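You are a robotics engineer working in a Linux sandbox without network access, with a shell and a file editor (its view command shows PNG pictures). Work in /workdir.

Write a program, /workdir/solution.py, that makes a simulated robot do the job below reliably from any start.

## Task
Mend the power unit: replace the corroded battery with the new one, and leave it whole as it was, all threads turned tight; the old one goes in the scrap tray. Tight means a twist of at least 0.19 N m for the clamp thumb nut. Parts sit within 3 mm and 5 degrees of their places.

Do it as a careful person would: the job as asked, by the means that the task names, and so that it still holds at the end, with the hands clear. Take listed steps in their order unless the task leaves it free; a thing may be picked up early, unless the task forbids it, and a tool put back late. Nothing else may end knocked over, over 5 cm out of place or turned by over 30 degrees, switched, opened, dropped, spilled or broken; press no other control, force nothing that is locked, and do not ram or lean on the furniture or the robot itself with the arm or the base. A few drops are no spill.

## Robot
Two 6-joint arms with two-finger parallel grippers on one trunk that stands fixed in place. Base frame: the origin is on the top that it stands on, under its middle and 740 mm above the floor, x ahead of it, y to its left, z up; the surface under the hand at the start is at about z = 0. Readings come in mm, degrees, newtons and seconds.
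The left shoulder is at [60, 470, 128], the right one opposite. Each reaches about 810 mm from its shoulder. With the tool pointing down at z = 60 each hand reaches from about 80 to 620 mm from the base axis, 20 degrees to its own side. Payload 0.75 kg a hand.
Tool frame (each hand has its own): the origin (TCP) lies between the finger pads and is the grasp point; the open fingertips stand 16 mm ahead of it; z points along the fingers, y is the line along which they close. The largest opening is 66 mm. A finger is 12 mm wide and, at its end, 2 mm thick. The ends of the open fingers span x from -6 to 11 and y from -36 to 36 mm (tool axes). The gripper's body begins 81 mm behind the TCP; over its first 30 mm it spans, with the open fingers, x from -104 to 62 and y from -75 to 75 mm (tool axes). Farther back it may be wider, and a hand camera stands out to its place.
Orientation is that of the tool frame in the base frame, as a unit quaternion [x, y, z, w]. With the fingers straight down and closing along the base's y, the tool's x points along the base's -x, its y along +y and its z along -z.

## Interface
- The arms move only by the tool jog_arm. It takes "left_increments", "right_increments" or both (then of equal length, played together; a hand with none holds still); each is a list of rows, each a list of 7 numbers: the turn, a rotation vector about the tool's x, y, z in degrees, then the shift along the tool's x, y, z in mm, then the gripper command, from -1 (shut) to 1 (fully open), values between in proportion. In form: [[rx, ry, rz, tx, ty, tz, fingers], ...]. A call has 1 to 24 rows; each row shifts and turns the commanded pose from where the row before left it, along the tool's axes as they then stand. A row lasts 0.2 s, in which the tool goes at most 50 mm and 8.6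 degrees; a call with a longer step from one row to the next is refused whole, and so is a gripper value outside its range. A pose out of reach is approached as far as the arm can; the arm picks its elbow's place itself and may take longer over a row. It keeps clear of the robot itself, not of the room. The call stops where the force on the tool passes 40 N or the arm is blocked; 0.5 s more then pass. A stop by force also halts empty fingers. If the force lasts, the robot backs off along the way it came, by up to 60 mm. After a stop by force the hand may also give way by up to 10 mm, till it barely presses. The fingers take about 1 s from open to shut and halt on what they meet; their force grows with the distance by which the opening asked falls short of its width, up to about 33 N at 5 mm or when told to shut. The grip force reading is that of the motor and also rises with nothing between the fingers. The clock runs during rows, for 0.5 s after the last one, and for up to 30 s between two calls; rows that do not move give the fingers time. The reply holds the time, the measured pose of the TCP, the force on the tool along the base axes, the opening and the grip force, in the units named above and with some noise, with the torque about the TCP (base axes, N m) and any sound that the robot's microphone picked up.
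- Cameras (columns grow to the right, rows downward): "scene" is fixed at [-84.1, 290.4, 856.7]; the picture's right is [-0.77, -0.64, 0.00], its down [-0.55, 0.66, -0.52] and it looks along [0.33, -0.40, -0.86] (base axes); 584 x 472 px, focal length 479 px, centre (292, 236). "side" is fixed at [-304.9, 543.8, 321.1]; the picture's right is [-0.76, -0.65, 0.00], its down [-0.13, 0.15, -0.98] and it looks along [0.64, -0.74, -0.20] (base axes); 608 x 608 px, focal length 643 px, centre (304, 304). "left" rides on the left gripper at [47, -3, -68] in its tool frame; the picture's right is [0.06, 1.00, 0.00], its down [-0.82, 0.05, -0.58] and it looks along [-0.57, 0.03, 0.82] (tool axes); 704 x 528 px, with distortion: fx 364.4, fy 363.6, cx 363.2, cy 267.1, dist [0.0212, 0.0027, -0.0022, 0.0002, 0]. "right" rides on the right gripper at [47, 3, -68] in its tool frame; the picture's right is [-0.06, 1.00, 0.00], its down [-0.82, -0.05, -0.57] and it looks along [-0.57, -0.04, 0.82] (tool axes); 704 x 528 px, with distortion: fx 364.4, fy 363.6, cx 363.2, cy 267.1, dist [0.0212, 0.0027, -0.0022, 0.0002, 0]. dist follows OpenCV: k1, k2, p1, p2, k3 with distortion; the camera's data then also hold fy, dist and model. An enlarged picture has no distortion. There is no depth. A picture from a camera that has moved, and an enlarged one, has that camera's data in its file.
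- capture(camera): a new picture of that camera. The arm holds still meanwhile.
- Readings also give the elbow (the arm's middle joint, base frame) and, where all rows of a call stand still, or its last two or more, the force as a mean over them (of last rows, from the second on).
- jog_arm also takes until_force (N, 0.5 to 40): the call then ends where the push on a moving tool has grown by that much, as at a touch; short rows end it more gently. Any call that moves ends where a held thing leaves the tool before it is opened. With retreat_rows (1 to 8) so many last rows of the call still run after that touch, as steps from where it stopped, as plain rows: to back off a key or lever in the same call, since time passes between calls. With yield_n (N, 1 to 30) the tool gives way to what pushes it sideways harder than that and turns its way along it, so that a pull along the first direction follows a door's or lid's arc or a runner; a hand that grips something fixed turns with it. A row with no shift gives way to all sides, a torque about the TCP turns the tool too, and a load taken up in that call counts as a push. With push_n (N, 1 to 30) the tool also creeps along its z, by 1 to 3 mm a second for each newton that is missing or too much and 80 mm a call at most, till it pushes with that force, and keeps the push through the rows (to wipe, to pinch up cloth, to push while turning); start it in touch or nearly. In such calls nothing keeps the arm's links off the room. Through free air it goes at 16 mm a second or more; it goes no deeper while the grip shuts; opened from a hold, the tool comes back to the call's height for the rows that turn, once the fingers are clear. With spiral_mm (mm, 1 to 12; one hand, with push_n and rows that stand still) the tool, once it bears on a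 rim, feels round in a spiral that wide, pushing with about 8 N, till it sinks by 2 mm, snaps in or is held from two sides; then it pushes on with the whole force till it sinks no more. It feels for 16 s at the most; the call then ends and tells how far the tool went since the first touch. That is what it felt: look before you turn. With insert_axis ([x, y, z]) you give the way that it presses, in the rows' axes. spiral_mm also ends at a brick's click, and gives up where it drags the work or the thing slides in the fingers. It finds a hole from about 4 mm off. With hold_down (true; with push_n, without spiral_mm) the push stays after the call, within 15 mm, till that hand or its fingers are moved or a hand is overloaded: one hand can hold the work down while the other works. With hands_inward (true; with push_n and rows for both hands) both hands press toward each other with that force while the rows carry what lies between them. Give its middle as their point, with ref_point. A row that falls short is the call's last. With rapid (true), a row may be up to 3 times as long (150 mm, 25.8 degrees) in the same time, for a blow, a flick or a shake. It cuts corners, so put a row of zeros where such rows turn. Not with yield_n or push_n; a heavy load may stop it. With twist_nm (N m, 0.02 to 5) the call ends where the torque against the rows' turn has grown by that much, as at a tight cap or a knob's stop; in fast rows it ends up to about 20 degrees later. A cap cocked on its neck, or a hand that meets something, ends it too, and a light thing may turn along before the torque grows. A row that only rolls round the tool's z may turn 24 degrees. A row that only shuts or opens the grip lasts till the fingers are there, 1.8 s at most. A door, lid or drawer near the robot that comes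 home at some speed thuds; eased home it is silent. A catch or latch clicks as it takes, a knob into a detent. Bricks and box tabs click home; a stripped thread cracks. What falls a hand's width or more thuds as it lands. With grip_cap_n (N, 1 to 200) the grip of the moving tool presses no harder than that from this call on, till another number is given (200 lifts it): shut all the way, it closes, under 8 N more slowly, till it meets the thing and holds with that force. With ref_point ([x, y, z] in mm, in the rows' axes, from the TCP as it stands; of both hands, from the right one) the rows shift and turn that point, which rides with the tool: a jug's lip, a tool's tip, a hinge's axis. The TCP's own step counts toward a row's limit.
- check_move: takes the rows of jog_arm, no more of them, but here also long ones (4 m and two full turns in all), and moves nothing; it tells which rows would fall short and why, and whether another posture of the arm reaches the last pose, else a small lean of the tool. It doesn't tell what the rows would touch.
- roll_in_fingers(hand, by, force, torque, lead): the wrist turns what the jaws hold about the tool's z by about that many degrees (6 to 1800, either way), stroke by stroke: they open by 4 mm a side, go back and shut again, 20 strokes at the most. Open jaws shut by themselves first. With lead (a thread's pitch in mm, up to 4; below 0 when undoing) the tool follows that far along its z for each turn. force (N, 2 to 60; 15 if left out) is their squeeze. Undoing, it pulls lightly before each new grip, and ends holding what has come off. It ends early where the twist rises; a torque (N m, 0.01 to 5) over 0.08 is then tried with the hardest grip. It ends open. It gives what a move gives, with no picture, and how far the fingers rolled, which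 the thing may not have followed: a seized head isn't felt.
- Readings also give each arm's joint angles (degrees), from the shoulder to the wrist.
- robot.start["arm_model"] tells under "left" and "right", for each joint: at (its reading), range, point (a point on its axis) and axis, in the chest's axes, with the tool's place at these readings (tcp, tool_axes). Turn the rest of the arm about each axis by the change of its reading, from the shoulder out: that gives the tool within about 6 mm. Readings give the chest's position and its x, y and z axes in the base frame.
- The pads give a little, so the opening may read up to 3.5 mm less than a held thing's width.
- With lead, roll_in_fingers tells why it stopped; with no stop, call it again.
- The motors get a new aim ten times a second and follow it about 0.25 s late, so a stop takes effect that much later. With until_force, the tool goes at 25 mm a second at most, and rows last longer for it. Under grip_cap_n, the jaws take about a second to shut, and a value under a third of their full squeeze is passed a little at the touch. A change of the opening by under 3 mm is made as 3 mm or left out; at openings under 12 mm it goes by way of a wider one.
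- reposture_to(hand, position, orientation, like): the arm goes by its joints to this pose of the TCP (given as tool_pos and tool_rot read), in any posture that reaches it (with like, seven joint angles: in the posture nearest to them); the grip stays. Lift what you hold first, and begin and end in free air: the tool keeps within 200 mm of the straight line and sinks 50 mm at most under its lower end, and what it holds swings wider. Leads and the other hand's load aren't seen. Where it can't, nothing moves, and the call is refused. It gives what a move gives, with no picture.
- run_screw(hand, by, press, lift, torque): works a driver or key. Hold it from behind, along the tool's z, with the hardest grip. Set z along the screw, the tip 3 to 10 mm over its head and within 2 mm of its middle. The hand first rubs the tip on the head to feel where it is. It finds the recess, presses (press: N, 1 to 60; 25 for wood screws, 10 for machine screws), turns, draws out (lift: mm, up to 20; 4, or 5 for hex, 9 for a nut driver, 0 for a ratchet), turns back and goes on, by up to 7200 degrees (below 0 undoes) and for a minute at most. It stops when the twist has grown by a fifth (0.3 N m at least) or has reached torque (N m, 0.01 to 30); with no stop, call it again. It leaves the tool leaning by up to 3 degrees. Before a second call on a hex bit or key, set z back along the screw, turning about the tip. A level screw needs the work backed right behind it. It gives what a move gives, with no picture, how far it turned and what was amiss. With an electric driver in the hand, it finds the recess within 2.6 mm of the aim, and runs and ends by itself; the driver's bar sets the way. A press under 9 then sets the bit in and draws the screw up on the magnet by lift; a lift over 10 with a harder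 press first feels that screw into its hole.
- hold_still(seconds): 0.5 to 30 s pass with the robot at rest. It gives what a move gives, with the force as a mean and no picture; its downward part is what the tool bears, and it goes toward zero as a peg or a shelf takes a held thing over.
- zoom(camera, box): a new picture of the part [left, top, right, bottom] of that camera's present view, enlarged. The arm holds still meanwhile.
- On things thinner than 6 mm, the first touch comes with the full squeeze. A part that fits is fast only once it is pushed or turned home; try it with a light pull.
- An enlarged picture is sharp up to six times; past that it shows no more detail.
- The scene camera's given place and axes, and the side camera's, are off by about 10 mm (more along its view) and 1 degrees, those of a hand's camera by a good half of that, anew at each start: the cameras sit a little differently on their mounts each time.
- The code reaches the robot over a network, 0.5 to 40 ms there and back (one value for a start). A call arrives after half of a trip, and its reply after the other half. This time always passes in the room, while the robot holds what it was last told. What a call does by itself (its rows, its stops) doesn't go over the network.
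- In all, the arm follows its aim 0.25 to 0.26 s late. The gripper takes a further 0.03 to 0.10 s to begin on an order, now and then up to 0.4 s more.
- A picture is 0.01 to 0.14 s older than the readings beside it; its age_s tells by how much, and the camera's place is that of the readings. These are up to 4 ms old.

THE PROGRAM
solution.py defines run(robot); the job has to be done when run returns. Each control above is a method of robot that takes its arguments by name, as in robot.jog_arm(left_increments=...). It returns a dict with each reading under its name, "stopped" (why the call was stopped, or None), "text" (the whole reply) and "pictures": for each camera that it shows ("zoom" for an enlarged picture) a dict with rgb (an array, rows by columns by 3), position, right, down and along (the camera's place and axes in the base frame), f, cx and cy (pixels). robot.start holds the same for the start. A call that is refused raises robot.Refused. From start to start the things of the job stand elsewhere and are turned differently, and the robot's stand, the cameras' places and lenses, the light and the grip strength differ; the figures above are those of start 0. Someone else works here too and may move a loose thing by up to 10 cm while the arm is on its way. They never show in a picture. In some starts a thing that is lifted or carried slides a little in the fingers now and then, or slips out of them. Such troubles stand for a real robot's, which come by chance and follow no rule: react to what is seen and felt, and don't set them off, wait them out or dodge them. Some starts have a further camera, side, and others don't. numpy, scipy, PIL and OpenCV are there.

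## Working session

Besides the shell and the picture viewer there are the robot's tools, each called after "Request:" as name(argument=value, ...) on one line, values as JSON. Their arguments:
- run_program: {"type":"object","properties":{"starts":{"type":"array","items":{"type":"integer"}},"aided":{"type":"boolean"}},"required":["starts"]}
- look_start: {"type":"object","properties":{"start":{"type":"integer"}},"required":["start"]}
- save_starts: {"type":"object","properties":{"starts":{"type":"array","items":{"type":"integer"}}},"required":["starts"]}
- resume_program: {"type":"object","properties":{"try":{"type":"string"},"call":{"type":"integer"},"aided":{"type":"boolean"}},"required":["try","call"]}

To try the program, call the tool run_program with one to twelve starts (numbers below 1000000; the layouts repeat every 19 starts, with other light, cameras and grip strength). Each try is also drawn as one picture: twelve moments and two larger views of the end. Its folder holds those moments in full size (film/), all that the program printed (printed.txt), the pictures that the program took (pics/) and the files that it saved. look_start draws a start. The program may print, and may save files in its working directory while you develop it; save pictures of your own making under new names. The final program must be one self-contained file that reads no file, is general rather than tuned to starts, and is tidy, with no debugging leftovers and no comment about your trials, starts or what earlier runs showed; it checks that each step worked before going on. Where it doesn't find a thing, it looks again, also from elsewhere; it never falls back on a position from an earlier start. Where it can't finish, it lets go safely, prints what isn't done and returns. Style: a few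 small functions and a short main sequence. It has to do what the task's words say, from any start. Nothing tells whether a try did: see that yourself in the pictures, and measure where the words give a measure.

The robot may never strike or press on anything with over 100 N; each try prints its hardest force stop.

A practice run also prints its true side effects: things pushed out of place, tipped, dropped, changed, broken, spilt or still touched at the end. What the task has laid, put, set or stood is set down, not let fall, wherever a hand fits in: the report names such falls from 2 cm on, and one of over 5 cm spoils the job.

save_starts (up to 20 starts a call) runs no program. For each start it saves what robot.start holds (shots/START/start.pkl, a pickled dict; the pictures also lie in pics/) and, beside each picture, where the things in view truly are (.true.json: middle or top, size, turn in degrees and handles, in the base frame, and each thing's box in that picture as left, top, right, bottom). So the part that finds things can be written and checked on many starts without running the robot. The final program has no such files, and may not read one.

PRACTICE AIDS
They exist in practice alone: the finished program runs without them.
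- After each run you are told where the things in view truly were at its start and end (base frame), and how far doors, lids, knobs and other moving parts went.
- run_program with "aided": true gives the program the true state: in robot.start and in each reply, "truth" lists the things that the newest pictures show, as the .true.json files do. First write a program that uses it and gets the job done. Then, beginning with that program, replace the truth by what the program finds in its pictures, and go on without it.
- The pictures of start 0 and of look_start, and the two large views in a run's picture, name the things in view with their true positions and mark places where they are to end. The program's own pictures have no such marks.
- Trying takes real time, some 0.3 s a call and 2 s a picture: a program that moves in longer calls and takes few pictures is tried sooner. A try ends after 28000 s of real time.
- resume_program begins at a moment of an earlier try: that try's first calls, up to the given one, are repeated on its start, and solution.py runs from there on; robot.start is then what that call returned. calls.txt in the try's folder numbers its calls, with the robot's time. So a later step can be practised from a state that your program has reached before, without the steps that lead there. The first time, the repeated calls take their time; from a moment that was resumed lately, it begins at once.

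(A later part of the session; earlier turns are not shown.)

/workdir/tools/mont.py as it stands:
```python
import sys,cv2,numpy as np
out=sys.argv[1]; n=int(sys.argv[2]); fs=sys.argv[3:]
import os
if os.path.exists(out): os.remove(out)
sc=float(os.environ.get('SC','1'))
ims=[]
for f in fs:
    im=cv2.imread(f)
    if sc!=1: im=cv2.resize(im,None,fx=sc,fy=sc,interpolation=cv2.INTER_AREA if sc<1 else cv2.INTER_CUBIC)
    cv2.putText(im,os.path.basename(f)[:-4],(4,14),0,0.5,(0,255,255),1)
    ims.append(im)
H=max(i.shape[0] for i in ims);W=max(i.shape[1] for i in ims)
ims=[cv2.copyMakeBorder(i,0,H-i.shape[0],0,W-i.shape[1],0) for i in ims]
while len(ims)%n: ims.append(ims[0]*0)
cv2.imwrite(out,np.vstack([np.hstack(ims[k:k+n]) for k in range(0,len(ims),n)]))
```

```bash
cd /workdir && cat src/b_arm.py
```

```text
# ---------------------------------------------------------------- the arms

JOINTS = [0, 1, 3, 4, 5, 6]                             # the model's third joint is fixed
LAG = np.array([0.2, 0.9, 0.45, 0.1, 0.2, 0.2])         # friction leaves each joint about this far behind
FINE = np.array([0.04, 0.1, 0.06, 0.08, 0.08, 0.2])     # smaller steps are not worth making
SHOULDER = np.eye(6)[1]
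WRIST, STRETCH, REACH = 200, 590, 568                   # wrist to TCP; shoulder to wrist; to work
OVER_ALL = 95                                           # clears everything on the unit


class Arm:
    """Poses are true ones: the joint readings 'q' with the calibrated 'offset' added."""

    def __init__(self, robot, name):
        self.robot, self.name = robot, name
        model, chest = robot.start["arm_model"][name], np.array(robot.start["chest position"])
        self.points, self.axes, self.zero, self.limits = (
            np.array(model[key])[JOINTS] for key in ("point", "axis", "at", "range"))
        self.points += chest
        self.shoulder, self.home = self.points[1], pose_of(chest + model["tcp"], model["tool_axes"])
        self.sense = np.sign(self.axes[5] @ self.home[:3, 2])
        self.offset, self.opening, self.held, self.views = np.zeros(6), 66, None, []
        self.read(robot.start)
        self.aim, self.sag, self.lag, self.went = self.q, np.zeros(6), LAG, np.zeros(6)
        self.mount = self.rough_mount = inv(self.pose) @ camera_pose(robot.start["pictures"][name])

    def chain(self, q):
        """The tool's pose at these joint angles, and its rates of change with them."""
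        T, axes, points = pose(), [], []
        for point, axis, angle in zip(self.points, self.axes, q - self.zero):
            axes.append(T[:3, :3] @ axis)
            points.append(apply(T, point))
            turn = pose(turn=axis * angle)
            turn[:3, 3] = point - apply(turn, point)
            T = T @ turn
        T = T @ self.home
        return T, np.hstack([np.radians(np.cross(axes, T[:3, 3] - points)), axes]).T

    def solve(self, goal, q):
        for _ in range(40):
            T, rates = self.chain(q)
            step = np.linalg.lstsq(rates, gap(T, goal), rcond=None)[0]
            q = q + step / max(1, abs(step).max() / 15)
            if abs(step).max() < 0.01:
                break
        return (q + 180) % 360 - 180

    def joints_for(self, goal):
        """The readings at a pose; the tool leans outward if it can't get there otherwise."""
        outward = goal[:3, 3] - self.shoulder
        lean, T = pose(turn=np.cross(outward, (0, 0, 1)) / norm(outward[:2])), goal.copy()
        for _ in range(60):
            if norm(outward - WRIST * T[:3, 2]) > STRETCH:
                T[:3, :3] = lean[:3, :3] @ T[:3, :3]
        q = self.solve(T, self.q + self.offset) - self.offset
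        return np.clip(q, self.limits[:, 0] + 2, self.limits[:, 1] - 2)

    def distance(self, T):
        return norm(T[:2, 3] - self.shoulder[:2])

    @property
    def pose(self):
        return self.chain(self.q + self.offset)[0]

    @property
    def loaded(self):
        return self.held and self.held.width > 40

    def read(self, reply):
        pos, rot, angles, self.width, self.force, self.torque = (reply[f"{self.name}_{key}"] for key in (
            "tool_pos", "tool_rot", "joint angles", "gripper_width", "ft_force", "torque"))
        self.q = self.solve(pose_of(pos, Rotation.from_quat(rot).as_matrix().T), np.array(angles)[JOINTS])
        return reply

    def picture(self):
        data = self.robot.capture(camera=self.name)["pictures"][self.name]
        return Picture(data, self.pose @ self.mount, [(gripper(self.width)[1:], self.pose)])

    def jog(self, aims, wait=0):
        """Lead the joints' aim through these angles, then wait for so many rows."""
        at, rows = self.chain(self.aim)[0], []
        pace = 1.3 if self.loaded else 2.8      # a hurried shoulder stalls
        for aim in aims:
            goal, lift = self.chain(aim)[0], self.aim[1] - aim[1]
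            step, self.aim = gap(pose(), inv(at) @ goal), aim
            for left in range(int(max(norm(step[:3]) / 45, norm(step[3:]) / 8, lift / pace)) + 1, 0, -1):
                step = gap(pose(), inv(at) @ goal) / left
                rows.append([*step[3:].round(3).tolist(), *step[:3].round(2).tolist()])
                at = at @ pose(rows[-1][3:], rows[-1][:3])
        return self.play(rows + [[0] * 6] * wait)

    def play(self, rows, **options):
        rows, heard = [[*row, float(self.opening / 33 - 1)] for row in rows], ""
        for first in range(0, len(rows), 24):
            call = {self.name + "_increments": rows[first:first + 24], **options}
            reply = self.read(self.robot.jog_arm(**call))
            heard += reply["text"]
            if self.held and self.width < self.held.width - 6:
                self.release().lost = True
                reply["stopped"] = "the part has slipped out of the fingers"
            if reply["stopped"]:
                self.aim = self.q
                raise Trouble(reply["stopped"])
        return heard

    def ease(self):
        """Aim where the joints are, so that they neither push nor creep on."""
        self.jog([self.q - self.sag])

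    def move(self, goal, step=30, touching=False):
        """Go in a straight line, each joint aimed ahead by as much as friction holds it back."""
        start, way = self.pose[:3, 3], self.joints_for(goal) - self.q
        count, path = int(max(norm(goal[:3, 3] - start) / step, abs(way).max() / 7)) + 1, [self.q]
        for part in np.arange(1, count + 1) / count:
            T = self.chain(self.q + self.offset + part * way)[0]
            T[:3, 3] = start + part * (goal[:3, 3] - start)
            path.append(self.joints_for(T))
        going = np.sign(np.diff(path, axis=0)) * (abs(way) > FINE)
        heard = self.jog(path[1:] - self.sag + going * self.lag, wait=1 if touching else 3)
        if not touching:
            self.learn(going[-1], self.q - path[-1])
        return heard

    def learn(self, going, miss):
        """Put a miss down to sag or, in a joint that has turned back, to friction as well."""
        turned = going * self.went < 0
        self.sag = np.clip(self.sag + miss * abs(going) * np.where(turned, 0.5, 0.8), -2.5, 2.5)
        self.lag = np.clip(self.lag - 0.2 * miss * going * turned, LAG / 3, LAG * 2)
        self.went = np.where(going, going, self.went)

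    def settle(self, goal, within=0.5):
        """Move and correct, till the tool is within so many mm sideways and as many degrees."""
        for _ in range(12):
            if norm(gap(self.pose, goal) * (1, 1, 0.4, 0.7, 0.7, 0.7)) < within:
                break
            self.move(goal, step=10)
            if self.force[2] > 14:
                raise Trouble("something is in the tool's way")
        self.ease()

    def hover(self, goal, height):
        """The pose above a goal from which the shoulder alone leads down to it."""
        return self.chain(self.joints_for(goal) + self.offset - SHOULDER * np.degrees(height / self.distance(goal)))[0]

    def dip(self, depth):
        """Sink by the shoulder alone, which keeps the tool best on its line; whether it touched."""
        level, angle = self.pose[2, 3] - depth, np.degrees(depth / self.distance(self.pose))
        self.jog([self.aim + SHOULDER * (self.lag + angle * part) for part in (0.5, 1)], wait=3)
        return self.pose[2, 3] > level + 2

    def feel_around(self):
        """Press down and search in a spiral for the way in."""
        self.ease()
        with suppress(Trouble):
            self.play([[0] * 6] * 3, push_n=8, spiral_mm=3)
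        with suppress(Trouble):         # only a stop tells where the search has left the aim
            self.play([[0, 0, 0, 0, 0, 1.5]] * 12, until_force=2)

    def travel(self, goal):
        """Go up, across and down, so that the fingers and what they hold clear the unit."""
        level = OVER_ALL + (self.held.grip if self.held else 16)
        if norm(gap(self.pose, goal)[[0, 1, 5]]) > 15:
            if self.pose[2, 3] < level - 5:
                self.rise(level - self.pose[2, 3], step=20)
            if self.loaded and self.distance(self.pose) > 500:      # a bent wrist eases the shoulder
                self.jog([np.r_[self.joints_for(goal)[0], self.aim[1:] + (0, 0, 0, 25, 0)]], wait=1)
            if goal[2, 3] < level:
                self.move(raised(goal, level - goal[2, 3]))
        self.move(goal, step=20 if goal[2, 3] < level else 30)

    def lower(self, goal, force):
        """Sink toward a pose and on past it, till something pushes back this hard or snaps in."""
        going = np.sign(self.joints_for(raised(goal, -5)) - self.joints_for(goal))
        for height in np.arange(self.pose[2, 3] - goal[2, 3] - 1, -12 - force, -2):
            heard = self.jog([self.joints_for(raised(goal, height)) - self.sag + going * self.lag])
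            if self.force[2] > force or "snap" in heard:
                return heard
        raise Trouble("nothing was felt under the tool")

    def twist(self, angle, **options):
        """Roll the wrist alone to this angle, counted clockwise from its middle."""
        turn = angle - self.sense * self.aim[5]
        count = int(abs(turn) / 22) + 1
        step = round(float(turn) / count, 2)
        self.aim = self.aim + (0, 0, 0, 0, 0, self.sense * step * count)
        self.play([[0, 0, step, 0, 0, 0]] * count, **options)

    def gives(self):
        """Whether what the fingers hold follows a light pull."""
        self.ease()
        level, aim = self.pose[2, 3] + 1.5, self.aim
        for angle in np.arange(0.5, 3, 0.25):
            self.jog([aim - SHOULDER * angle], wait=1)
            if self.pose[2, 3] > level:
                return True
            if self.force[2] < -8:
                break
        self.ease()
        return False

    def open(self, opening):
        self.opening = min(opening, 66)
        self.play([[0] * 6] * 3)

    def grip(self, thing):
        self.open(0)
        if abs(self.width - thing.width) > 4:
            raise Trouble(f"the fingers missed the {thing.name}")

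    def hold(self, thing, grasp):
        thing.carrier, thing.place, self.held = self, inv(grasp), thing

    def release(self):
        thing, self.held = self.held, None
        thing.put(thing.pose)
        return thing

    def rise(self, height, step=8):
        self.move(raised(self.pose, height), step)

    def rest(self):
        goal = down((260, self.shoulder[1], 250), 0)
        if norm(gap(self.pose, goal)) > 40:
            self.travel(goal)


def calibrate(arms, unit):
    """Find the joint offsets and camera mounts under which all views agree on the unit's pose."""
    def misfit(x):
        unit.put(pose((*x[:2], 0), (0, 0, x[2])))
        errors = []
        for arm, own in zip(arms, x[3:].reshape(-1, 12)):
            arm.offset, arm.mount = own[:6], pose(own[6:9], own[9:]) @ arm.rough_mount
            errors += [own / (4, 2, 2, 4, 4, 4, 1, 0.5, 1, 0.7, 0.7, 0.3)]
            errors += [gap(arm.chain(q + arm.offset)[0] @ arm.mount @ seen, unit.pose)
                       / (0.7, 0.7, 0.7, 0.25, 0.25, 0.25) for q, seen in arm.views]
        return np.concatenate(errors)

    start = np.r_[gap(pose(), unit.pose)[[0, 1, 5]], np.zeros(12 * len(arms))]
    plain = least_squares(misfit, start, max_nfev=15).x
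    misfit(least_squares(misfit, plain, loss="soft_l1", max_nfev=15).x)


def mount_camera(arm):
    """Find where the hand's camera sits, from the outline of the fingers over the bare table."""
    fingers, inward = [(gripper(arm.width)[1:], pose())], -np.sign(arm.shoulder[1])
    for yaw in (30, 0, 60, -30):
        arm.travel(down((260, arm.shoulder[1], 160), inward * yaw))
        picture = Picture(arm.robot.capture(camera=arm.name)["pictures"][arm.name], arm.mount)
        tool, share = fit_edges([picture], fingers, pose(), [], (6, 4, 7, 0.4, 0.4, 0.4), 0)
        if share > 0.55:
            arm.mount = arm.rough_mount = inv(tool) @ arm.mount
            return
    raise Trouble(f"the {arm.name} camera does not show the fingers clearly")
```

```bash
cd /workdir && cat src/c_job.py
```

```text
# ---------------------------------------------------------------- the work place

# How far off a thing may be, along and about its own axes.
SPOTTED, NEARLY, JUST_SEEN = (9, 9, 20, 4, 4, 4), (5, 5, 3, 1.2, 1.2, 3), (2, 2, 1.5, 0.7, 0.7, 1)
IN_FINGERS = (1, 2.5, 2.5, 3, 1, 1)


class Bench:
    """The arms, and what is known of the things before them."""

    def __init__(self, robot):
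        self.robot, self.arms = robot, [Arm(robot, "right"), Arm(robot, "left")]
        self.unit, self.tray = Thing("power unit", UNIT, 60), Thing("scrap tray", TRAY, 30)
        self.old = Thing("old battery", battery(GREY), 48, 43, (0, 0, 7), 12)
        self.new = Thing("new battery", battery(GREEN), 48, 43, (0, 0, 7), 12)
        self.bar = Thing("clamp bar", BAR, 18, 18, (0, 0, 59), 18)
        self.nuts = [Thing("thumb nut", NUT, 20, 24, (0, y, 69), 8) for y in STUDS]
        self.connector = Thing("connector", CONNECTOR, 29, 14, (28.6, 0, 59), 7)
        self.parts = [self.old, self.new, self.bar, *self.nuts, self.connector]
        self.things = [self.unit, self.tray, *self.parts]
        for part in (self.old, self.bar, *self.nuts, self.connector):
            part.carrier, part.place = self.unit, part.seat

    def bodies(self, thing):
        """A thing and the parts on it, in its own frame."""
        return [(thing.solids, pose())] + [(t.solids, t.place) for t in self.things if t.carrier is thing]

    def besides(self, thing):
        """All else that is known to stand on the table."""
        return [(ARM_BASE, pose(arm.shoulder * (1, 1, 0))) for arm in self.arms] + [
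            (t.solids, t.pose) for t in self.things if thing not in (t, t.carrier) and t.place is not None]

    def seat(self, part):
        return self.unit.pose @ part.seat

    def use(self, arm):
        for other in self.arms:
            if other is not arm:
                other.rest()
        return arm

    def nearest(self, T):
        return min(self.arms, key=lambda arm: arm.distance(T))

    def look(self, picture, thing, doubt):
        """Bring a thing's pose up to date from a picture."""
        thing.lost = True
        if thing.solids is NUT:
            T, share = fit_rings(picture, thing.pose, [], round(3 * max(doubt[:2])))
            if thing.carrier and (share < 0.25 or norm(gap(thing.pose, T)[:3]) < 2):
                T, share = thing.pose, 1        # the fingers hide much of a nut: only a clear shift counts
            elif thing.carrier:
                share = 1
        else:
            T, share = fit_edges([picture], self.bodies(thing), thing.pose, self.besides(thing),
                                 doubt, thing.grip)
        if share < 0.4:
            raise Trouble(f"the {thing.name} is not where it was thought to be")
        thing.put(T, thing.carrier)
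        thing.lost = False

    def glance(self, picture, thing, doubt):
        """As 'look', where the picture may well show too little."""
        with suppress(Trouble):
            self.look(picture, thing, doubt)
        thing.lost = False

    def search(self, picture, thing, middle, span):
        if thing.solids is NUT:
            return fit_rings(picture, pose((*middle, 0)), self.besides(thing), min(span))
        return spot(picture, self.bodies(thing), self.besides(thing), middle, span)

    def hunches(self, thing):
        """Places to look for a thing: where it was, where a fixed camera sees it, then everywhere."""
        if thing.place is not None:
            yield from thing.pose[:2, 3] + grid((0, -90, 90), [0])
        self.use(None)
        for camera in ("scene", "side"):
            if camera in self.robot.start["pictures"]:
                picture = Picture(self.robot.capture(camera=camera)["pictures"][camera])
                yield self.search(picture, thing, (280, 0), (240, 560))[0][:2, 3]
        yield from grid((170, 370), (0, -190, 190, -380, 380))

    def view(self, arm, T, nearest, farthest):
        """An arm's picture from a pose, moved into this range of distances from its shoulder."""
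        far = arm.distance(T)
        outward = (T[:3, 3] - arm.shoulder) * (1, 1, 0) / far
        self.use(arm).travel(pose(outward * (np.clip(far, nearest, farthest) - far)) @ T)
        return arm.picture()

    def find(self, thing):
        """Search the table for a thing; gives the arm that saw it and that arm's picture."""
        for middle in self.hunches(thing):
            arm = self.nearest(pose((*middle, 0)))
            bearing = np.degrees(np.arctan2(*(middle - arm.shoulder[:2])[::-1]))
            self.use(arm).open(66)
            picture = self.view(arm, down((*middle, 285), bearing) @ pose((85, 0, 0)), 200, 430)
            T, score = self.search(picture, thing, middle, (140, 140))
            if score > 0.55:
                thing.put(T)
                with suppress(Trouble):
                    self.look(picture, thing, NEARLY if arm.views else SPOTTED)
                    return arm, picture
        raise Trouble(f"the {thing.name} can't be found")

    def add_view(self, arm, picture):
        """Use a picture of the unit to calibrate the arms."""
        if not arm.views:
            self.unit.put(self.search(picture, self.unit, self.unit.pose[:2, 3], (70, 70))[0])
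        with suppress(Trouble):
            self.look(picture, self.unit, NEARLY if len(arm.views) > 1 else SPOTTED)
            arm.views.append((arm.q, inv(picture.place) @ self.unit.pose))
            calibrate(self.arms, self.unit)

    def free_place(self, thing, arms):
        """The nearest pose on the table that these arms reach, with room for thing and gripper."""
        taken = np.vstack([apply(T, a + (b - a) * np.linspace(0, 1, int(norm(b - a) / 8) + 2)[:, None])
                           for solids, T in self.besides(thing) for solid in solids for a, b in solid.edges])
        needs = [(thing.solids, pose())] + [(gripper(thing.width + 20), grasp) for grasp in grasps(thing)]
        unit, spots = gap(pose(), self.unit.pose), grid(range(60, 400, 10), range(-500, 501, 10), [0])
        reach = np.array([norm(spots[:, :2] - arm.shoulder[:2], axis=1) for arm in arms])
        strain = np.max([*abs(reach - 375) - 175, 145 - norm(spots, axis=1),
                         (spots[:, 0] - unit[0] - 40) / 6], 0).clip(0)
        cost = norm(spots - thing.pose[:3, 3], axis=1) + 50 * strain + 3 * reach.max(0).clip(490)
        for point in spots[strain < 22][np.argsort(cost[strain < 22])]:
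            if (norm(taken[:, :2] - point[:2], axis=1).min() > 20
                    and not any(covers(body, point) for body in self.besides(thing))):
                for T in (pose(point, (0, 0, unit[5] + yaw)) for yaw in (0, 90, -90)):
                    if all(solid.heights(apply(inv(T @ place), taken)).max(1).min() > 11
                           for solids, place in needs for solid in solids):
                        return T
        raise Trouble(f"there is no room for the {thing.name}")


def covers(body, point):
    solids, T = body
    return solids[0].heights(apply(inv(T), point + (0, 0, 2))).max() < 0


def grasps(thing):
    return [down((0, 0, thing.grip), yaw) for yaw in (90, -90)]


# ---------------------------------------------------------------- handling the parts

SWING, THREAD = 165, 6                  # the wrist's turn to either side; mm of stud in a nut
STROKE = 2 * SWING / 360                # mm that a nut travels in one swing
SNUG, TIGHT = 0.2, 0.33                 # N m, as the wrist reads them, its friction included


def best_grasp(arm, thing, *poses):
    """The grasp that needs least turn of the wrist while the thing has these poses."""
    return min(grasps(thing), key=lambda grasp: max(abs(arm.joints_for(T @ grasp)[5]) for T in poses))


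def watch(bench, arm, thing, doubt):
    """Look at a thing, or at the unit that holds it; the table tells its height better."""
    bench.look(arm.picture(), thing.carrier or thing, doubt)
    if not thing.carrier and thing.pose[2, 3] < 12:
        thing.put(upright(thing.pose))


def reach_for(bench, arm, thing, destination):
    """Bring the open fingers around a thing, watching it on the way."""
    grasp = best_grasp(arm, thing, thing.pose, destination)
    _, length, height = thing.solids[0].corners.max(0)
    bench.use(arm).open(thing.width + 20)
    arm.travel(thing.pose @ grasp @ pose((length - 25, 0, -70)))
    watch(bench, arm, thing, NEARLY)
    arm.move(raised(thing.pose @ grasp, 42))
    arm.settle(raised(thing.pose @ grasp, height + 28 - thing.grip), 1)
    watch(bench, arm, thing, JUST_SEEN)
    arm.settle(thing.pose @ grasp, 0.6 if thing.solids is NUT else 0.8)


def pick_up(bench, arm, part, destination):
    """Take a part, from the table or out of the unit, and see how it sits in the fingers."""
    fitted = part.carrier is bench.unit
    reach_for(bench, arm, part, destination)
    if fitted and part.solids is NUT:
        unscrew(arm, part)
    else:
        arm.grip(part)
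        hand = inv(part.pose) @ arm.pose
        arm.hold(part, down((0, *hand[1:3, 3]), 90 * np.sign(heading(hand))))
    height = 22 if fitted and part is bench.connector else part.entry + 4 if fitted else 5
    arm.move(raised(arm.pose, height), step=1.5, touching=True)
    arm.rise(10, step=5)
    bench.look(arm.picture(), part, IN_FINGERS)


def face(arm, part, destination):
    """A nut is round: count its turn in the fingers as the one that suits the wrist best."""
    if part.solids is NUT:
        part.place[:3, :3] = best_grasp(arm, part, destination)[:3, :3].T


def let_go(arm):
    thing = arm.release()
    arm.ease()
    arm.open(thing.width + 16)
    arm.rise(35)


def set_down(bench, arm, place):
    part = arm.held
    face(arm, part, place)
    arm.travel(raised(place, 35) @ inv(part.place))
    bench.glance(arm.picture(), part, IN_FINGERS)
    arm.move(raised(place, 6) @ inv(part.place), step=4)
    arm.lower(place @ inv(part.place), 7)
    if part.pose[2, 3] > place[2, 3] + 12:
        raise Trouble(f"something lies under the {part.name}")
    let_go(arm)
    part.put(upright(part.pose, place[2, 3]))


def carry(bench, arm, part, place):
    pick_up(bench, arm, part, place)
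    set_down(bench, arm, place)


def regrip(arm, nut, angle):
    """Let go of a nut, turn to this angle, centre the fingers and grip again."""
    arm.open(44)
    arm.twist(angle)
    arm.settle(down(apply(nut.pose, (0, 0, nut.grip + 1)), heading(arm.pose)), 1)
    arm.grip(nut)


def stroke(arm, nut, way):
    """Turn a nut by one swing, up (1) or down (-1) its stud; gives its height over its seat."""
    regrip(arm, nut, way * SWING)
    arm.twist(-way * SWING)
    height = np.clip(gap(nut.seat, nut.place)[2] + way * STROKE, 0, THREAD)
    nut.place = raised(nut.seat, height)
    return height


def unscrew(arm, nut):
    """Undo a nut; the fingers keep hold of it once it is free."""
    for _ in range(16):
        if stroke(arm, nut, 1) > THREAD - 1 and arm.gives():
            return arm.hold(nut, down((0, 0, nut.grip), 0))
    raise Trouble("the thumb nut does not come off")


def line_up(bench, arm, part):
    """Hold a part just over its seat."""
    def entry():
        return bench.unit.pose @ raised(part.seat, part.entry) @ inv(part.place)

    face(arm, part, bench.seat(part))
    aside = 40 if part is bench.connector else 0      # from straight above it would hide the unit
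    arm.travel(raised(entry(), 25) @ pose((0, -aside, 0)))
    picture = arm.picture()
    bench.look(picture, part, IN_FINGERS)
    bench.look(picture, bench.unit, NEARLY)
    arm.settle(arm.hover(entry(), 6), 1)
    bench.glance(arm.picture(), bench.unit, JUST_SEEN)
    if part.solids is NUT:
        before = part.pose
        arm.twist(-SWING)
        part.place = part.place @ pose(turn=(0, 0, gap(part.pose, before)[5]))
    arm.settle(arm.hover(entry(), 5))


def drive_home(bench, arm, part):
    """Push or turn a part that has found its way in; whether it took."""
    if part.solids is NUT:
        arm.twist(SWING)
        return not arm.gives()
    if part is bench.connector:
        return "snap" in arm.lower(bench.seat(part) @ inv(part.place), 32) or not arm.gives()
    arm.lower(bench.seat(part) @ inv(part.place), 14)
    return gap(bench.seat(part), part.pose)[2] < 2.5


def insert(bench, arm, part):
    for attempt in range(6):
        line_up(bench, arm, part)
        if arm.dip(9) and attempt:
            arm.feel_around()
            arm.dip(1)
        if drive_home(bench, arm, part):
            return
        arm.rise(20, step=5)
    raise Trouble(f"the {part.name} does not go in")


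# ---------------------------------------------------------------- the steps

def survey(bench):
    """Find the unit, calibrate both arms on it, then find the tray and the new battery."""
    bench.use(None)
    for arm in bench.arms:
        arm.views = []
        mount_camera(arm)
    bench.add_view(*bench.find(bench.unit))
    for arm in sorted(bench.arms, key=lambda arm: -len(arm.views)):
        for height, yaw in ((210, 0), (150, 90), (140, 0), (150, -90), (160, -170)):
            T = bench.unit.pose @ down((15, 20, height), np.sign(arm.shoulder[1]) * yaw)
            bench.add_view(arm, bench.view(arm, T, 200, 510))
        if len(arm.views) < 3:
            raise Trouble(f"the {arm.name} arm could not be calibrated")
    bench.unit.lost = False
    bench.find(bench.tray)
    bench.find(bench.new)


def fetch(bench, part):
    """The arm that is to fit a part; the other one first passes it over, if need be."""
    helper, arm = bench.nearest(part.pose), bench.nearest(bench.seat(part))
    if arm.distance(part.pose) > REACH + 5:
        if helper.distance(bench.seat(part)) < REACH - 45:
            return helper
        carry(bench, helper, part, bench.free_place(part, bench.arms))
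    return arm


def take_out(bench, part):
    if part.carrier is bench.unit:
        arm = bench.nearest(part.pose)
        carry(bench, arm, part, bench.free_place(part, [arm]))


def scrap(bench, part):
    """Stand a part in the tray."""
    def in_tray():
        return (abs(apply(inv(bench.tray.pose), part.pose[:3, 3])) < (45, 60, 10)).all()

    if not in_tray():
        bench.find(bench.tray)
        carry(bench, bench.nearest(bench.tray.pose), part, raised(bench.tray.pose, 4))
        bench.look(bench.find(bench.tray)[1], part, NEARLY)
    if not in_tray():
        raise Trouble(f"the {part.name} is not in the tray")


def put_in(bench, part):
    """Fit a part and see that it sits right; a nut is run down to just above the bar."""
    if part.carrier is bench.unit:
        return
    arm = fetch(bench, part)
    pick_up(bench, arm, part, bench.seat(part))
    insert(bench, arm, part)
    if part.solids is NUT:
        arm.release().put(raised(bench.seat(part), THREAD - STROKE), bench.unit)
        while stroke(arm, part, -1) > STROKE:
            pass
        arm.open(44)
        return arm.rise(25)
    let_go(arm)
    picture = arm.picture()
    bench.look(picture, bench.unit, JUST_SEEN)
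    bench.look(picture, part, JUST_SEEN)
    if abs(gap(bench.seat(part), part.pose) / (3, 3, 2.5, 2, 4, 2)).max() > 1:
        raise Trouble(f"the {part.name} does not sit right")
    part.put(bench.seat(part), bench.unit)


def tighten(bench, nut, torque):
    """Turn a nut on in small steps, till the wrist feels this torque."""
    arm = bench.nearest(nut.pose)
    reach_for(bench, arm, nut, nut.pose)
    for _ in range(8):
        regrip(arm, nut, -SWING)
        angle, felt = -SWING, 0
        while angle < SWING - 10 and felt < torque and norm(gap(arm.pose, nut.pose)[:2]) < 2.8:
            angle += np.clip((TIGHT + 0.05 - felt) / 0.033, 3, 12)
            arm.twist(angle)
            felt = arm.torque[2]
        if felt >= torque:
            arm.twist(arm.sense * arm.q[5])
            arm.open(44)
            return arm.rise(25)
    raise Trouble("the thumb nut does not get tight")


def free_hands(bench):
    """Set down what is held, open the fingers and lift them clear."""
    for arm in bench.arms:
        if part := arm.held:
            set_down(bench, arm, bench.free_place(part, [arm]))
            part.lost = True
        arm.open(max(arm.width + 16, 44))
        if arm.pose[2, 3] < OVER_ALL + 25:
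            arm.rise(OVER_ALL + 30 - arm.pose[2, 3])


def recover(bench):
    """After a trouble: free the hands, find what was lost and stand loose parts on the table."""
    free_hands(bench)
    for thing in bench.things:
        if thing.lost:
            bench.find(thing)
    for part in bench.parts:
        if part.place is not None and not part.carrier and part.pose[2, 3] > 6.5:
            arm = bench.nearest(part.pose)
            carry(bench, arm, part, bench.free_place(part, [arm]))


def persist(bench, step, *args):
    """Try a step up to six times; whether it worked."""
    for attempt in range(6):
        try:
            if attempt:
                recover(bench)
            step(bench, *args)
            return True
        except (Trouble, bench.robot.Refused) as trouble:
            print("Trouble:", trouble)
    return False


def plan(bench):
    right, left = bench.nuts
    return [("look the job over", survey),
            ("get the new battery ready", fetch, bench.new),
            ("pull the connector", take_out, bench.connector),
            ("undo the right nut", take_out, right),
            ("undo the left nut", take_out, left),
            ("lift off the clamp bar", take_out, bench.bar),
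            ("put the old battery in the tray", scrap, bench.old),
            ("fit the new battery", put_in, bench.new),
            ("fit the clamp bar", put_in, bench.bar),
            ("run on the left nut", put_in, left),
            ("run on the right nut", put_in, right),
            ("snug the right nut", tighten, right, SNUG),
            ("tighten the left nut", tighten, left, TIGHT),
            ("tighten the right nut", tighten, right, TIGHT),
            ("check the left nut", tighten, left, TIGHT),
            ("plug in the connector", put_in, bench.connector),
            ("take the hands away", Bench.use, None)]


def run(robot):
    bench = Bench(robot)
    steps = plan(bench)
    while steps and persist(bench, *steps[0][1:]):
        steps.pop(0)
    if steps:
        persist(bench, free_hands)
        print("Not done:", "; ".join(step[0] for step in steps))
```

```bash
cd /workdir && cat src/z_hooks.py && cat src/x7.py && cat tools/mk.sh && cat tools/drops.py && cat tools/off.py && cat /tmp/d1.py; ls runs | tail -30
```

```text
# ================================================================ DEV HOOKS
import pickle, os, time, traceback
np.set_printoptions(precision=1, suppress=True, linewidth=200)
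_print = print
def print(*a, **k):
    with open('dbg.txt', 'a') as fh: _print(*a, file=fh, **k)
DEV = dict(n=0, calls=0, truth=[], t=0, last=None)
class Spy:
    def __init__(s, robot): s.r = robot; s.start = robot.start; s.Refused = robot.Refused
    def __getattr__(s, k):
        f = getattr(s.r, k)
        def call(**kw):
            r = f(**kw); DEV['calls'] += 1; DEV['t'] = r.get('time', DEV['t']); DEV['reply'] = r
            if r.get('truth'): DEV['truth'] = r['truth']
            if k != 'capture':
                with open('log.pkl', 'ab') as fh: pickle.dump((DEV['calls'], k, kw, {a: b for a, b in r.items() if a not in ('pictures', 'text')}), fh)
            extra = [l for l in r['text'].split('\n') if l and not l.startswith(('left', 'right', 'chest', 'time', 'picture', 'truth', 'stops so far'))] if k != 'capture' else []
            if extra: print('    #%d' % DEV['calls'], k, kw.get('by', ''), [e[:230] for e in extra])
            return r
        return call
def truth(name):
    key = {'power unit': 'lock power', 'old battery': 'corroded', 'clamp bar': 'clamp bar'}.get(name, name)
    return ' '.join(f"{np.array(t['centre']).astype(int)}y{t['yaw']:.0f}t{t['tilt']}" for t in DEV['truth'] if key in t['name'] and 'centre' in t)
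def overlay(picture, bodies, T, others, name):
    im = picture.image[:, :, ::-1].clip(0, 255).astype(np.uint8).copy()
    try:
        if bodies[0][0] is NUT:
            a = np.arange(24) * np.pi / 12; px = np.vstack([picture.pixels(T, np.c_[r * np.cos(a), r * np.sin(a), 12 + 0 * a]) for r in (3.3, 11.3)]); ok = px[:, 0] > 0
        else:
            P, px, N, st = outline(picture, bodies, T, others, 5); m, f = nearest_edges(picture.image, px, N, st, 2); ok = f & (abs(m) < 1)
        for p, o in zip(px, ok): cv2.circle(im, tuple(np.round(p * 8).astype(int).tolist()), 8, (0, 255, 0) if o else (0, 0, 255), -1, cv2.LINE_AA, 3)
    except Trouble: pass
    cv2.imwrite(name + '.jpg', im, [1, 88])
def wrap(name, after):
    f = globals()[name]
    def g(*a, **k):
        r = f(*a, **k); after(r, *a, **k); return r
    globals()[name] = g
wrap('fit_edges', lambda r, *a: DEV.update(last=r)); wrap('fit_rings', lambda r, *a: DEV.update(last=r))
wrap('spot', lambda r, p, b, o, m, s: print('   spot', np.array(m), gap(pose(), r[0])[[0, 1, 5]], round(float(r[1]), 2)))
wrap('mount_camera', lambda r, arm: print('   mount', arm.name, round(DEV['last'][1], 2), arm.mount[:3, 3]))
def after_cal(r, arms, unit):
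    if sum(len(a.views) for a in arms) > 9 or VERBOSE > 1:
        for a in arms: print('   cal', a.name, a.offset, gap(a.rough_mount, a.mount), 'res', np.array([norm(gap(a.chain(q + a.offset)[0] @ a.mount @ s, unit.pose)[:3]) for q, s in a.views]))
wrap('calibrate', after_cal)
_look = Bench.look
def look(s, picture, thing, doubt):
    DEV['n'] += 1; before = thing.pose; DEV['last'] = None; bodies, others = s.bodies(thing), s.besides(thing)
    try: return _look(s, picture, thing, doubt)
    finally:
        T, q = DEV['last'] or (before, -1)
        tag = 'L%03d' % DEV['n']; overlay(picture, bodies, T, others, tag)
        pickle.dump(dict(rgb=cv2.imencode('.png', picture.raw)[1], K=(picture.focal, picture.centre, picture.dist), place=picture.place, fingers=picture.fingers[0][1], width=picture.w, name=thing.name, guess=before, T=T, doubt=doubt,
                         things=[(t.name, None if t.place is None else t.pose, t.carrier and t.carrier.name) for t in s.things]), open(tag + '.pkl', 'wb'))
        print(f'  {tag} #{DEV["calls"]} {thing.name[:9]:9s} q{q:.2f} d', gap(pose(), inv(before) @ T), 'at', gap(pose(), T), truth(thing.name))
Bench.look = look
_init = Picture.__init__
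def pinit(s, data, *a): _init(s, data, *a); s.raw = data['rgb']
Picture.__init__ = pinit
_picture = Arm.picture
def picture(s):
    p = _picture(s); p.w = s.width; return p
Arm.picture = picture
_settle = Arm.settle
def settle(s, goal, *a):
    n = DEV['calls']; _settle(s, goal, *a); DEV['calls'] - n > 6 and print('   settle', s.name, DEV['calls'] - n, gap(goal, s.pose), s.sag, s.lag)
Arm.settle = settle
_lower = Arm.lower
def lower(s, goal, *a):
    try: return _lower(s, goal, *a)
    finally: print('   lower', gap(goal, s.pose), 'F', DEV['reply'].get(s.name + '_ft_force'))
Arm.lower = lower
def nuts(): return [(t['yaw'], t['foot_top_z'][0]) for t in DEV['truth'] if 'nut' in t['name']], [(t['foot_top_z'], t['tilt']) for t in DEV['truth'] if 'bar' in t['name']]
_twist = Arm.twist
def twist(s, angle, **k):
    a = s.sense * s.aim[5]; _twist(s, angle, **k)
    if s.width < 28 and (abs(a - angle) > 100 or abs(s.torque[2]) > 0.11): print('    tw #%d %.0f' % (DEV['calls'], angle), s.pose[:3, 3], s.width, s.torque[2], *nuts())
Arm.twist = twist
_gives = Arm.gives
def gives(s):
    r = _gives(s); print('   gives', r, s.force); return r
Arm.gives = gives
_hold = Arm.hold
def hold(s, t, g): _hold(s, t, g); print('   hold', s.name, s.width, g[:3, 3])
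Arm.hold = hold
_dip = Arm.dip
def dip(s, d):
    r = _dip(s, d); print('   dip', d, r, s.held and gap(DEV['bench'].seat(s.held), s.held.pose), s.held and truth(s.held.name)); return r
Arm.dip = dip
_put_in = put_in
_tinit = Trouble.__init__
def tinit(s, *a):
    _tinit(s, *a); print('  !! #%d' % DEV['calls'], *a, '<', ' '.join(f.name for f in traceback.extract_stack()[-2:-9:-1]))
Trouble.__init__ = tinit
_let_go = let_go
def let_go(arm):
    t = arm.held; DEV['bench'].seat(t)[2, 3] > 0 and print('   let go', t.name, gap(DEV['bench'].seat(t), t.pose)); _let_go(arm)
_fp = Bench.free_place
def fp(s, thing, arms):
    t = time.process_time(); T = _fp(s, thing, arms); print('   place', thing.name, gap(s.unit.pose, T)[[0, 1, 5]], round(time.process_time() - t, 1), 's'); return T
Bench.free_place = fp
def save(bench, name):
    ref = lambda c: None if c is None else ('a', bench.arms.index(c)) if c in bench.arms else ('t', bench.things.index(c))
    pickle.dump(dict(arms=[{k: v for k, v in a.__dict__.items() if k not in ('robot', 'held')} for a in bench.arms], held=[ref(a.held) for a in bench.arms],
                     things=[(t.place, ref(t.carrier), {k: v for k, v in t.__dict__.items() if k in ('lost',)}) for t in bench.things], calls=DEV['calls']), open(f'st_{name}.pkl', 'wb'))
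def restore(robot, f):
    d = pickle.load(open(f, 'rb')); start = robot.start; robot.start = pickle.load(open('/workdir/shots/0/start.pkl', 'rb')); bench = Bench(robot)
    ref = lambda c: None if c is None else (bench.arms if c[0] == 'a' else bench.things)[c[1]]
    for a, v, h in zip(bench.arms, d['arms'], d['held']): a.__dict__.update(v); a.held = ref(h); a.read(start)
    for t, (p, c, e) in zip(bench.things, d['things']): t.place, t.carrier = p, ref(c); t.__dict__.update(e)
    DEV['calls'] = d['calls']; return bench
NAMES = 'survey fetch conn nut0 nut1 bar old NEW BAR NUT1 NUT0 T0 T1 T2 T3 CONN rest'.split()
def run(robot):
    robot = Spy(robot); bench = DEV['bench'] = restore(robot, '/workdir/runs/%s/st_%s.pkl' % RESUME) if RESUME else Bench(robot)
    if 'experiment' in globals(): return experiment(bench)
    return go(bench, RESUME and RESUME[1])
def go(bench, first):
    todo = list(zip(NAMES, plan(bench)))
    try:
        for name, step in todo[NAMES.index(first) if first else 0:NAMES.index(LAST) + 1 if LAST else None]:
            print(f'== {name} call {DEV["calls"]} t {DEV["t"]} cpu {time.process_time():.0f}'); save(bench, name)
            if not persist(bench, *step[1:]):
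                _print('NOT DONE', name, DEV['calls']); print('NOT DONE', name); save(bench, 'trouble'); persist(bench, free_hands); break
    except Exception: print(traceback.format_exc()); raise
    print('== end call', DEV['calls']); save(bench, 'end')
def snap(bench, picture, tag, name):
    pickle.dump(dict(rgb=cv2.imencode('.png', picture.raw)[1], K=(picture.focal, picture.centre, picture.dist), place=picture.place, fingers=picture.fingers[0][1], width=picture.w, name=name, guess=None, T=pose(), doubt=None, truth=DEV['truth'],
                     things=[(t.name, None if t.place is None else t.pose, t.carrier and t.carrier.name) for t in bench.things]), open(tag + '.pkl', 'wb'))
    cv2.imwrite(tag + '.jpg', picture.raw[:, :, ::-1], [1, 88])
DEV['drop'] = None
_play = Arm.play
def play(s, rows, **o):
    if s.held and DEV['drop'] is not None and not o:
        moving = [i for i, r in enumerate(rows) if any(r[3:])]
        if DEV['drop'] < len(moving):
            k = moving[DEV['drop']]; DEV['drop'] = None
            if k: _play(s, rows[:k])
            print('   DROP', s.held.name, gap(DEV['bench'].unit.pose, s.held.pose))
            s.opening = s.held.width + 7; _play(s, [[0] * 6] * 2); s.opening = 0
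            return _play(s, [[0] * 6] * 4)
        DEV['drop'] -= len(moving)
    return _play(s, rows, **o)
Arm.play = play
def experiment(bench):
    rng = np.random.default_rng(int(abs(bench.robot.start['left_tool_pos'][0]) * 10)); todo = list(zip(NAMES, plan(bench)))
    first = rng.choice(['fetch', 'fetch', 'nut0', 'bar', 'NEW', 'BAR', 'BAR']); dropping = False
    for name, step in todo:
        if name in ('T0', 'T1', 'T2', 'T3', 'NUT0', 'rest'): continue
        print(f'== {name} call {DEV["calls"]}'); save(bench, name); dropping |= name == first
        DEV['drop'] = int(rng.uniform(10, 42)) if dropping else None
        try: step[1](bench, *step[2:])
        except Trouble as e:
            part = step[2]; DEV['drop'] = None
            if 'slipped' not in str(e): break
            free_hands(bench); save(bench, 'drop_' + name); middle = part.pose[:2, 3]; arm = bench.nearest(part.pose); arm.open(66)
            bearing = np.degrees(np.arctan2(*(middle - arm.shoulder[:2])[::-1]))
            for k, (h, b, back) in enumerate(((285, 0, 85), (190, 60, 40), (190, -60, 40))):
                snap(bench, bench.view(arm, down((*middle, h), bearing + b) @ pose((back, 0, 0)), 200, 480), f'D_{name}_{k}', part.name)
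            print('   LIES', name, truth(part.name), '| unit', truth('old battery'), truth('power unit'))
            part.place = None; part.lost = False
            if name == 'old': break
#!/bin/bash
# mk.sh 'RESUME' 'LAST' [experiment file]
cd /workdir/src; { cat a_base.py b_arm.py c_job.py; echo; echo "RESUME=${1:-None}; LAST=${2:-None}; VERBOSE=${V:-1}"; cat z_hooks.py; [ -n "$3" ] && cat $3; } > ../solution.py; python3 -m py_compile ../solution.py && echo built
import os, time
exec(open('/workdir/tools/off.py').read())
KEY={'old battery':'corroded','clamp bar':'clamp bar','new battery':'new battery','connector':'connector','thumb nut':'nut'}
def sets(pat):
    for f in sorted(glob.glob(f'/workdir/runs/{pat}/D_*_0.pkl')):
        ps=[]
        for k in range(3):
            L,p,t=load(f[:-5]+f'{k}.pkl'); ps.append(p)
            if k==0: L0=L
        step=f.split('D_')[1][:-6]
        t=B.nuts[int(step[-1])] if 'nut' in L['name'] else next(x for x in B.things if x.name==L['name'])
        tr=[x for x in L0['truth']+L['truth'] if KEY[t.name] in x['name']]
        u=next((x for x in L0['truth']+L['truth'] if 'lock power' in x['name']),None)
        off=apply(B.unit.pose,(28,30,39))-u['centre'] if u else np.zeros(3)
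        yield f.split('/')[3][4:]+' '+step, ps, t, [(np.array(x['centre'])+off*(1,1,0),x['yaw'],x['tilt']) for x in tr]
import sys, pickle, glob, numpy as np
exec(''.join(open(f'/workdir/src/{n}').read() for n in ('a_base.py', 'b_arm.py', 'c_job.py')))
np.set_printoptions(precision=1, suppress=True, linewidth=200)
class R: start = pickle.load(open('/workdir/shots/0/start.pkl', 'rb'))
B = Bench(R)
def load(f):
    L = pickle.load(open(f, 'rb'))
    rgb = cv2.imdecode(L['rgb'], 1); K = L['K']
    p = Picture(dict(rgb=rgb, f=K[0][0], fy=K[0][1], cx=K[1][0] + .5, cy=K[1][1] + .5, dist=K[2]), L['place'], [(gripper(L['width'])[1:], L['fingers'])]); p.raw = rgb
    thing = None
    for t, (n, T, c) in zip(B.things, L['things']):
        t.carrier, t.place = None, T
        if c == 'power unit': t.put(T, B.unit)
        if n == L['name'] and T is not None and norm(T - L['T']) < 1e-6 or n == L['name'] and 'nut' not in n: thing = t
    L['carrier'] = next((c for n, T, c in L['things'] if n == L['name'] and c in ('left', 'right')), None)
    return L, p, thing
def draw(p, bodies, T, others, s=2):
    im = cv2.resize(p.raw[:, :, ::-1], None, fx=s, fy=s, interpolation=cv2.INTER_CUBIC)
    P, px, N, st = outline(p, bodies, T, others, 7); m, f = nearest_edges(p.image, px, N, st, 2); ok = f & (abs(m) < 1)
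    for q, o in zip((px + .5) * s - .5, ok): cv2.circle(im, tuple(np.round(q * 8).astype(int).tolist()), 10, (0, 255, 0) if o else (0, 0, 255), -1, cv2.LINE_AA, 3)
    return im
def ld(f):
    out = []
    with open(f, 'rb') as fh:
        while True:
            try: out.append(pickle.load(fh))
            except EOFError: return out
exec(open('/workdir/tools/drops.py').read())
for name,ps,t,tr in sets('068*'):
    if t.solids is NUT: continue
    t0=time.time(); others=B.besides(t); bodies=B.bodies(t)
    T,score=spot(ps[0],bodies,others,t.pose[:2,3],(140,140))
    c=np.vstack([s.corners for s in t.solids]); mid=np.array([0,0,c[:,2].max()/2]); eye=ps[0].place[:3,3]
    res=[]
    for h in (0,20,40,60):
        G=pose((eye-apply(T,mid))*h/(eye[2]-mid[2]))@T
        try:
            for d in ((7,7,9,10,10,6),(3,3,3,5,5,3)): G,q=fit_edges(ps,bodies,G,others,d,mid[2])
        except Trouble: q=0
        res.append((q,G))
    q,G=max(res,key=lambda r:r[0])
    print(f'{name:16s} spot {score:.2f} q',[int(100*r[0]) for r in res],'err',apply(G,mid)-tr[0][0],'yaw',round((heading(G)-90-tr[0][1]+180)%360-180),'tilt',round(np.degrees(np.arccos(G[2,2]))),tr[0][2],'z',tr[0][0][2],round(time.time()-t0))
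064_start51
064_start52
064_start55
064_start56
065_start52
066_start52
067_start57
067_start58
067_start60
067_start61
067_start64
067_start67
067_start68
067_start69
067_start72
067_start73
067_start75
067_start76
068_start0
068_start1
068_start10
068_start11
068_start15
068_start2
068_start3
068_start4
068_start5
068_start6
068_start7
068_start8
```

```bash
cd /workdir && time python3 /tmp/d1.py; ls runs/068*/D_old_0.jpg
```

```text
start0 BAR       spot 0.84 q [21, 68, 66, 66] err [ 1.4 -0.6 -0.2] yaw -178 tilt 6 0 z 64.0 2
start1 bar       spot 0.81 q [81, 81, 71, 72] err [-3.1  3.7 -2.5] yaw 177 tilt 1 0 z 5.0 2
start1 conn      spot 0.88 q [70, 79, 51, 54] err [-2.3  7.  10.8] yaw 0 tilt 8 0 z 13.0 2
start1 fetch     spot 0.68 q [40, 33, 31, 20] err [-0.5  1.   1.7] yaw -2 tilt 3 0 z 28.0 3
start10 old      spot 0.87 q [23, 20, 17, 12] err [ 38.2 -20.9 -20.2] yaw -142 tilt 10 0 z 28.0 3
start11 bar      spot 0.89 q [69, 70, 67, 24] err [  2.7 -25.9   1.5] yaw 1 tilt 3 0 z 5.0 2
start11 old      spot 0.91 q [66, 66, 33, 28] err [ 3.6 -2.  -0.9] yaw 2 tilt 2 0 z 32.0 2
start15 old      spot 0.68 q [34, 32, 26, 26] err [-1.6 -3.8 -3.9] yaw 2 tilt 15 7 z 40.0 3
start2 BAR       spot 0.88 q [80, 79, 80, 21] err [ 1.  -1.  -0.2] yaw 0 tilt 0 180 z 5.0 2
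start2 CONN      spot 0.80 q [37, 64, 68, 64] err [0.5 0.3 0.1] yaw 180 tilt 0 0 z 72.0 2
start3 bar       spot 0.93 q [0, 75, 75, 70] err [ 0.3 -0.5 -0.2] yaw -180 tilt 1 0 z 64.0 2
start3 old       spot 0.81 q [12, 12, 11, 14] err [-27.  -36.7  28.9] yaw 90 tilt 14 23 z 44.0 2
start4 bar       spot 0.77 q [91, 62, 63, 22] err [-0.  -2.6 -1.4] yaw 0 tilt 5 0 z 5.0 2
start6 NEW       spot 0.82 q [61, 61, 61, 29] err [-0.5  0.2 -1.2] yaw 0 tilt 19 20 z 46.0 3
start7 old       spot 0.78 q [13, 15, 15, 12] err [-128.1   45.    24.3] yaw 7 tilt 9 0 z 28.0 2
runs/068_start10/D_old_0.jpg
runs/068_start11/D_old_0.jpg
runs/068_start15/D_old_0.jpg
runs/068_start3/D_old_0.jpg
runs/068_start7/D_old_0.jpg
real	0m35.774s
user	0m58.065s
sys	0m1.660s
```

```bash
cd /workdir && SC=0.7 python3 tools/mont.py /tmp/a.png 3 runs/068_start10/D_old_{0,1,2}.jpg runs/068_start3/D_old_{0,1,2}.jpg runs/068_start7/D_old_{0,1,2}.jpg
```

```text
(no output)
```

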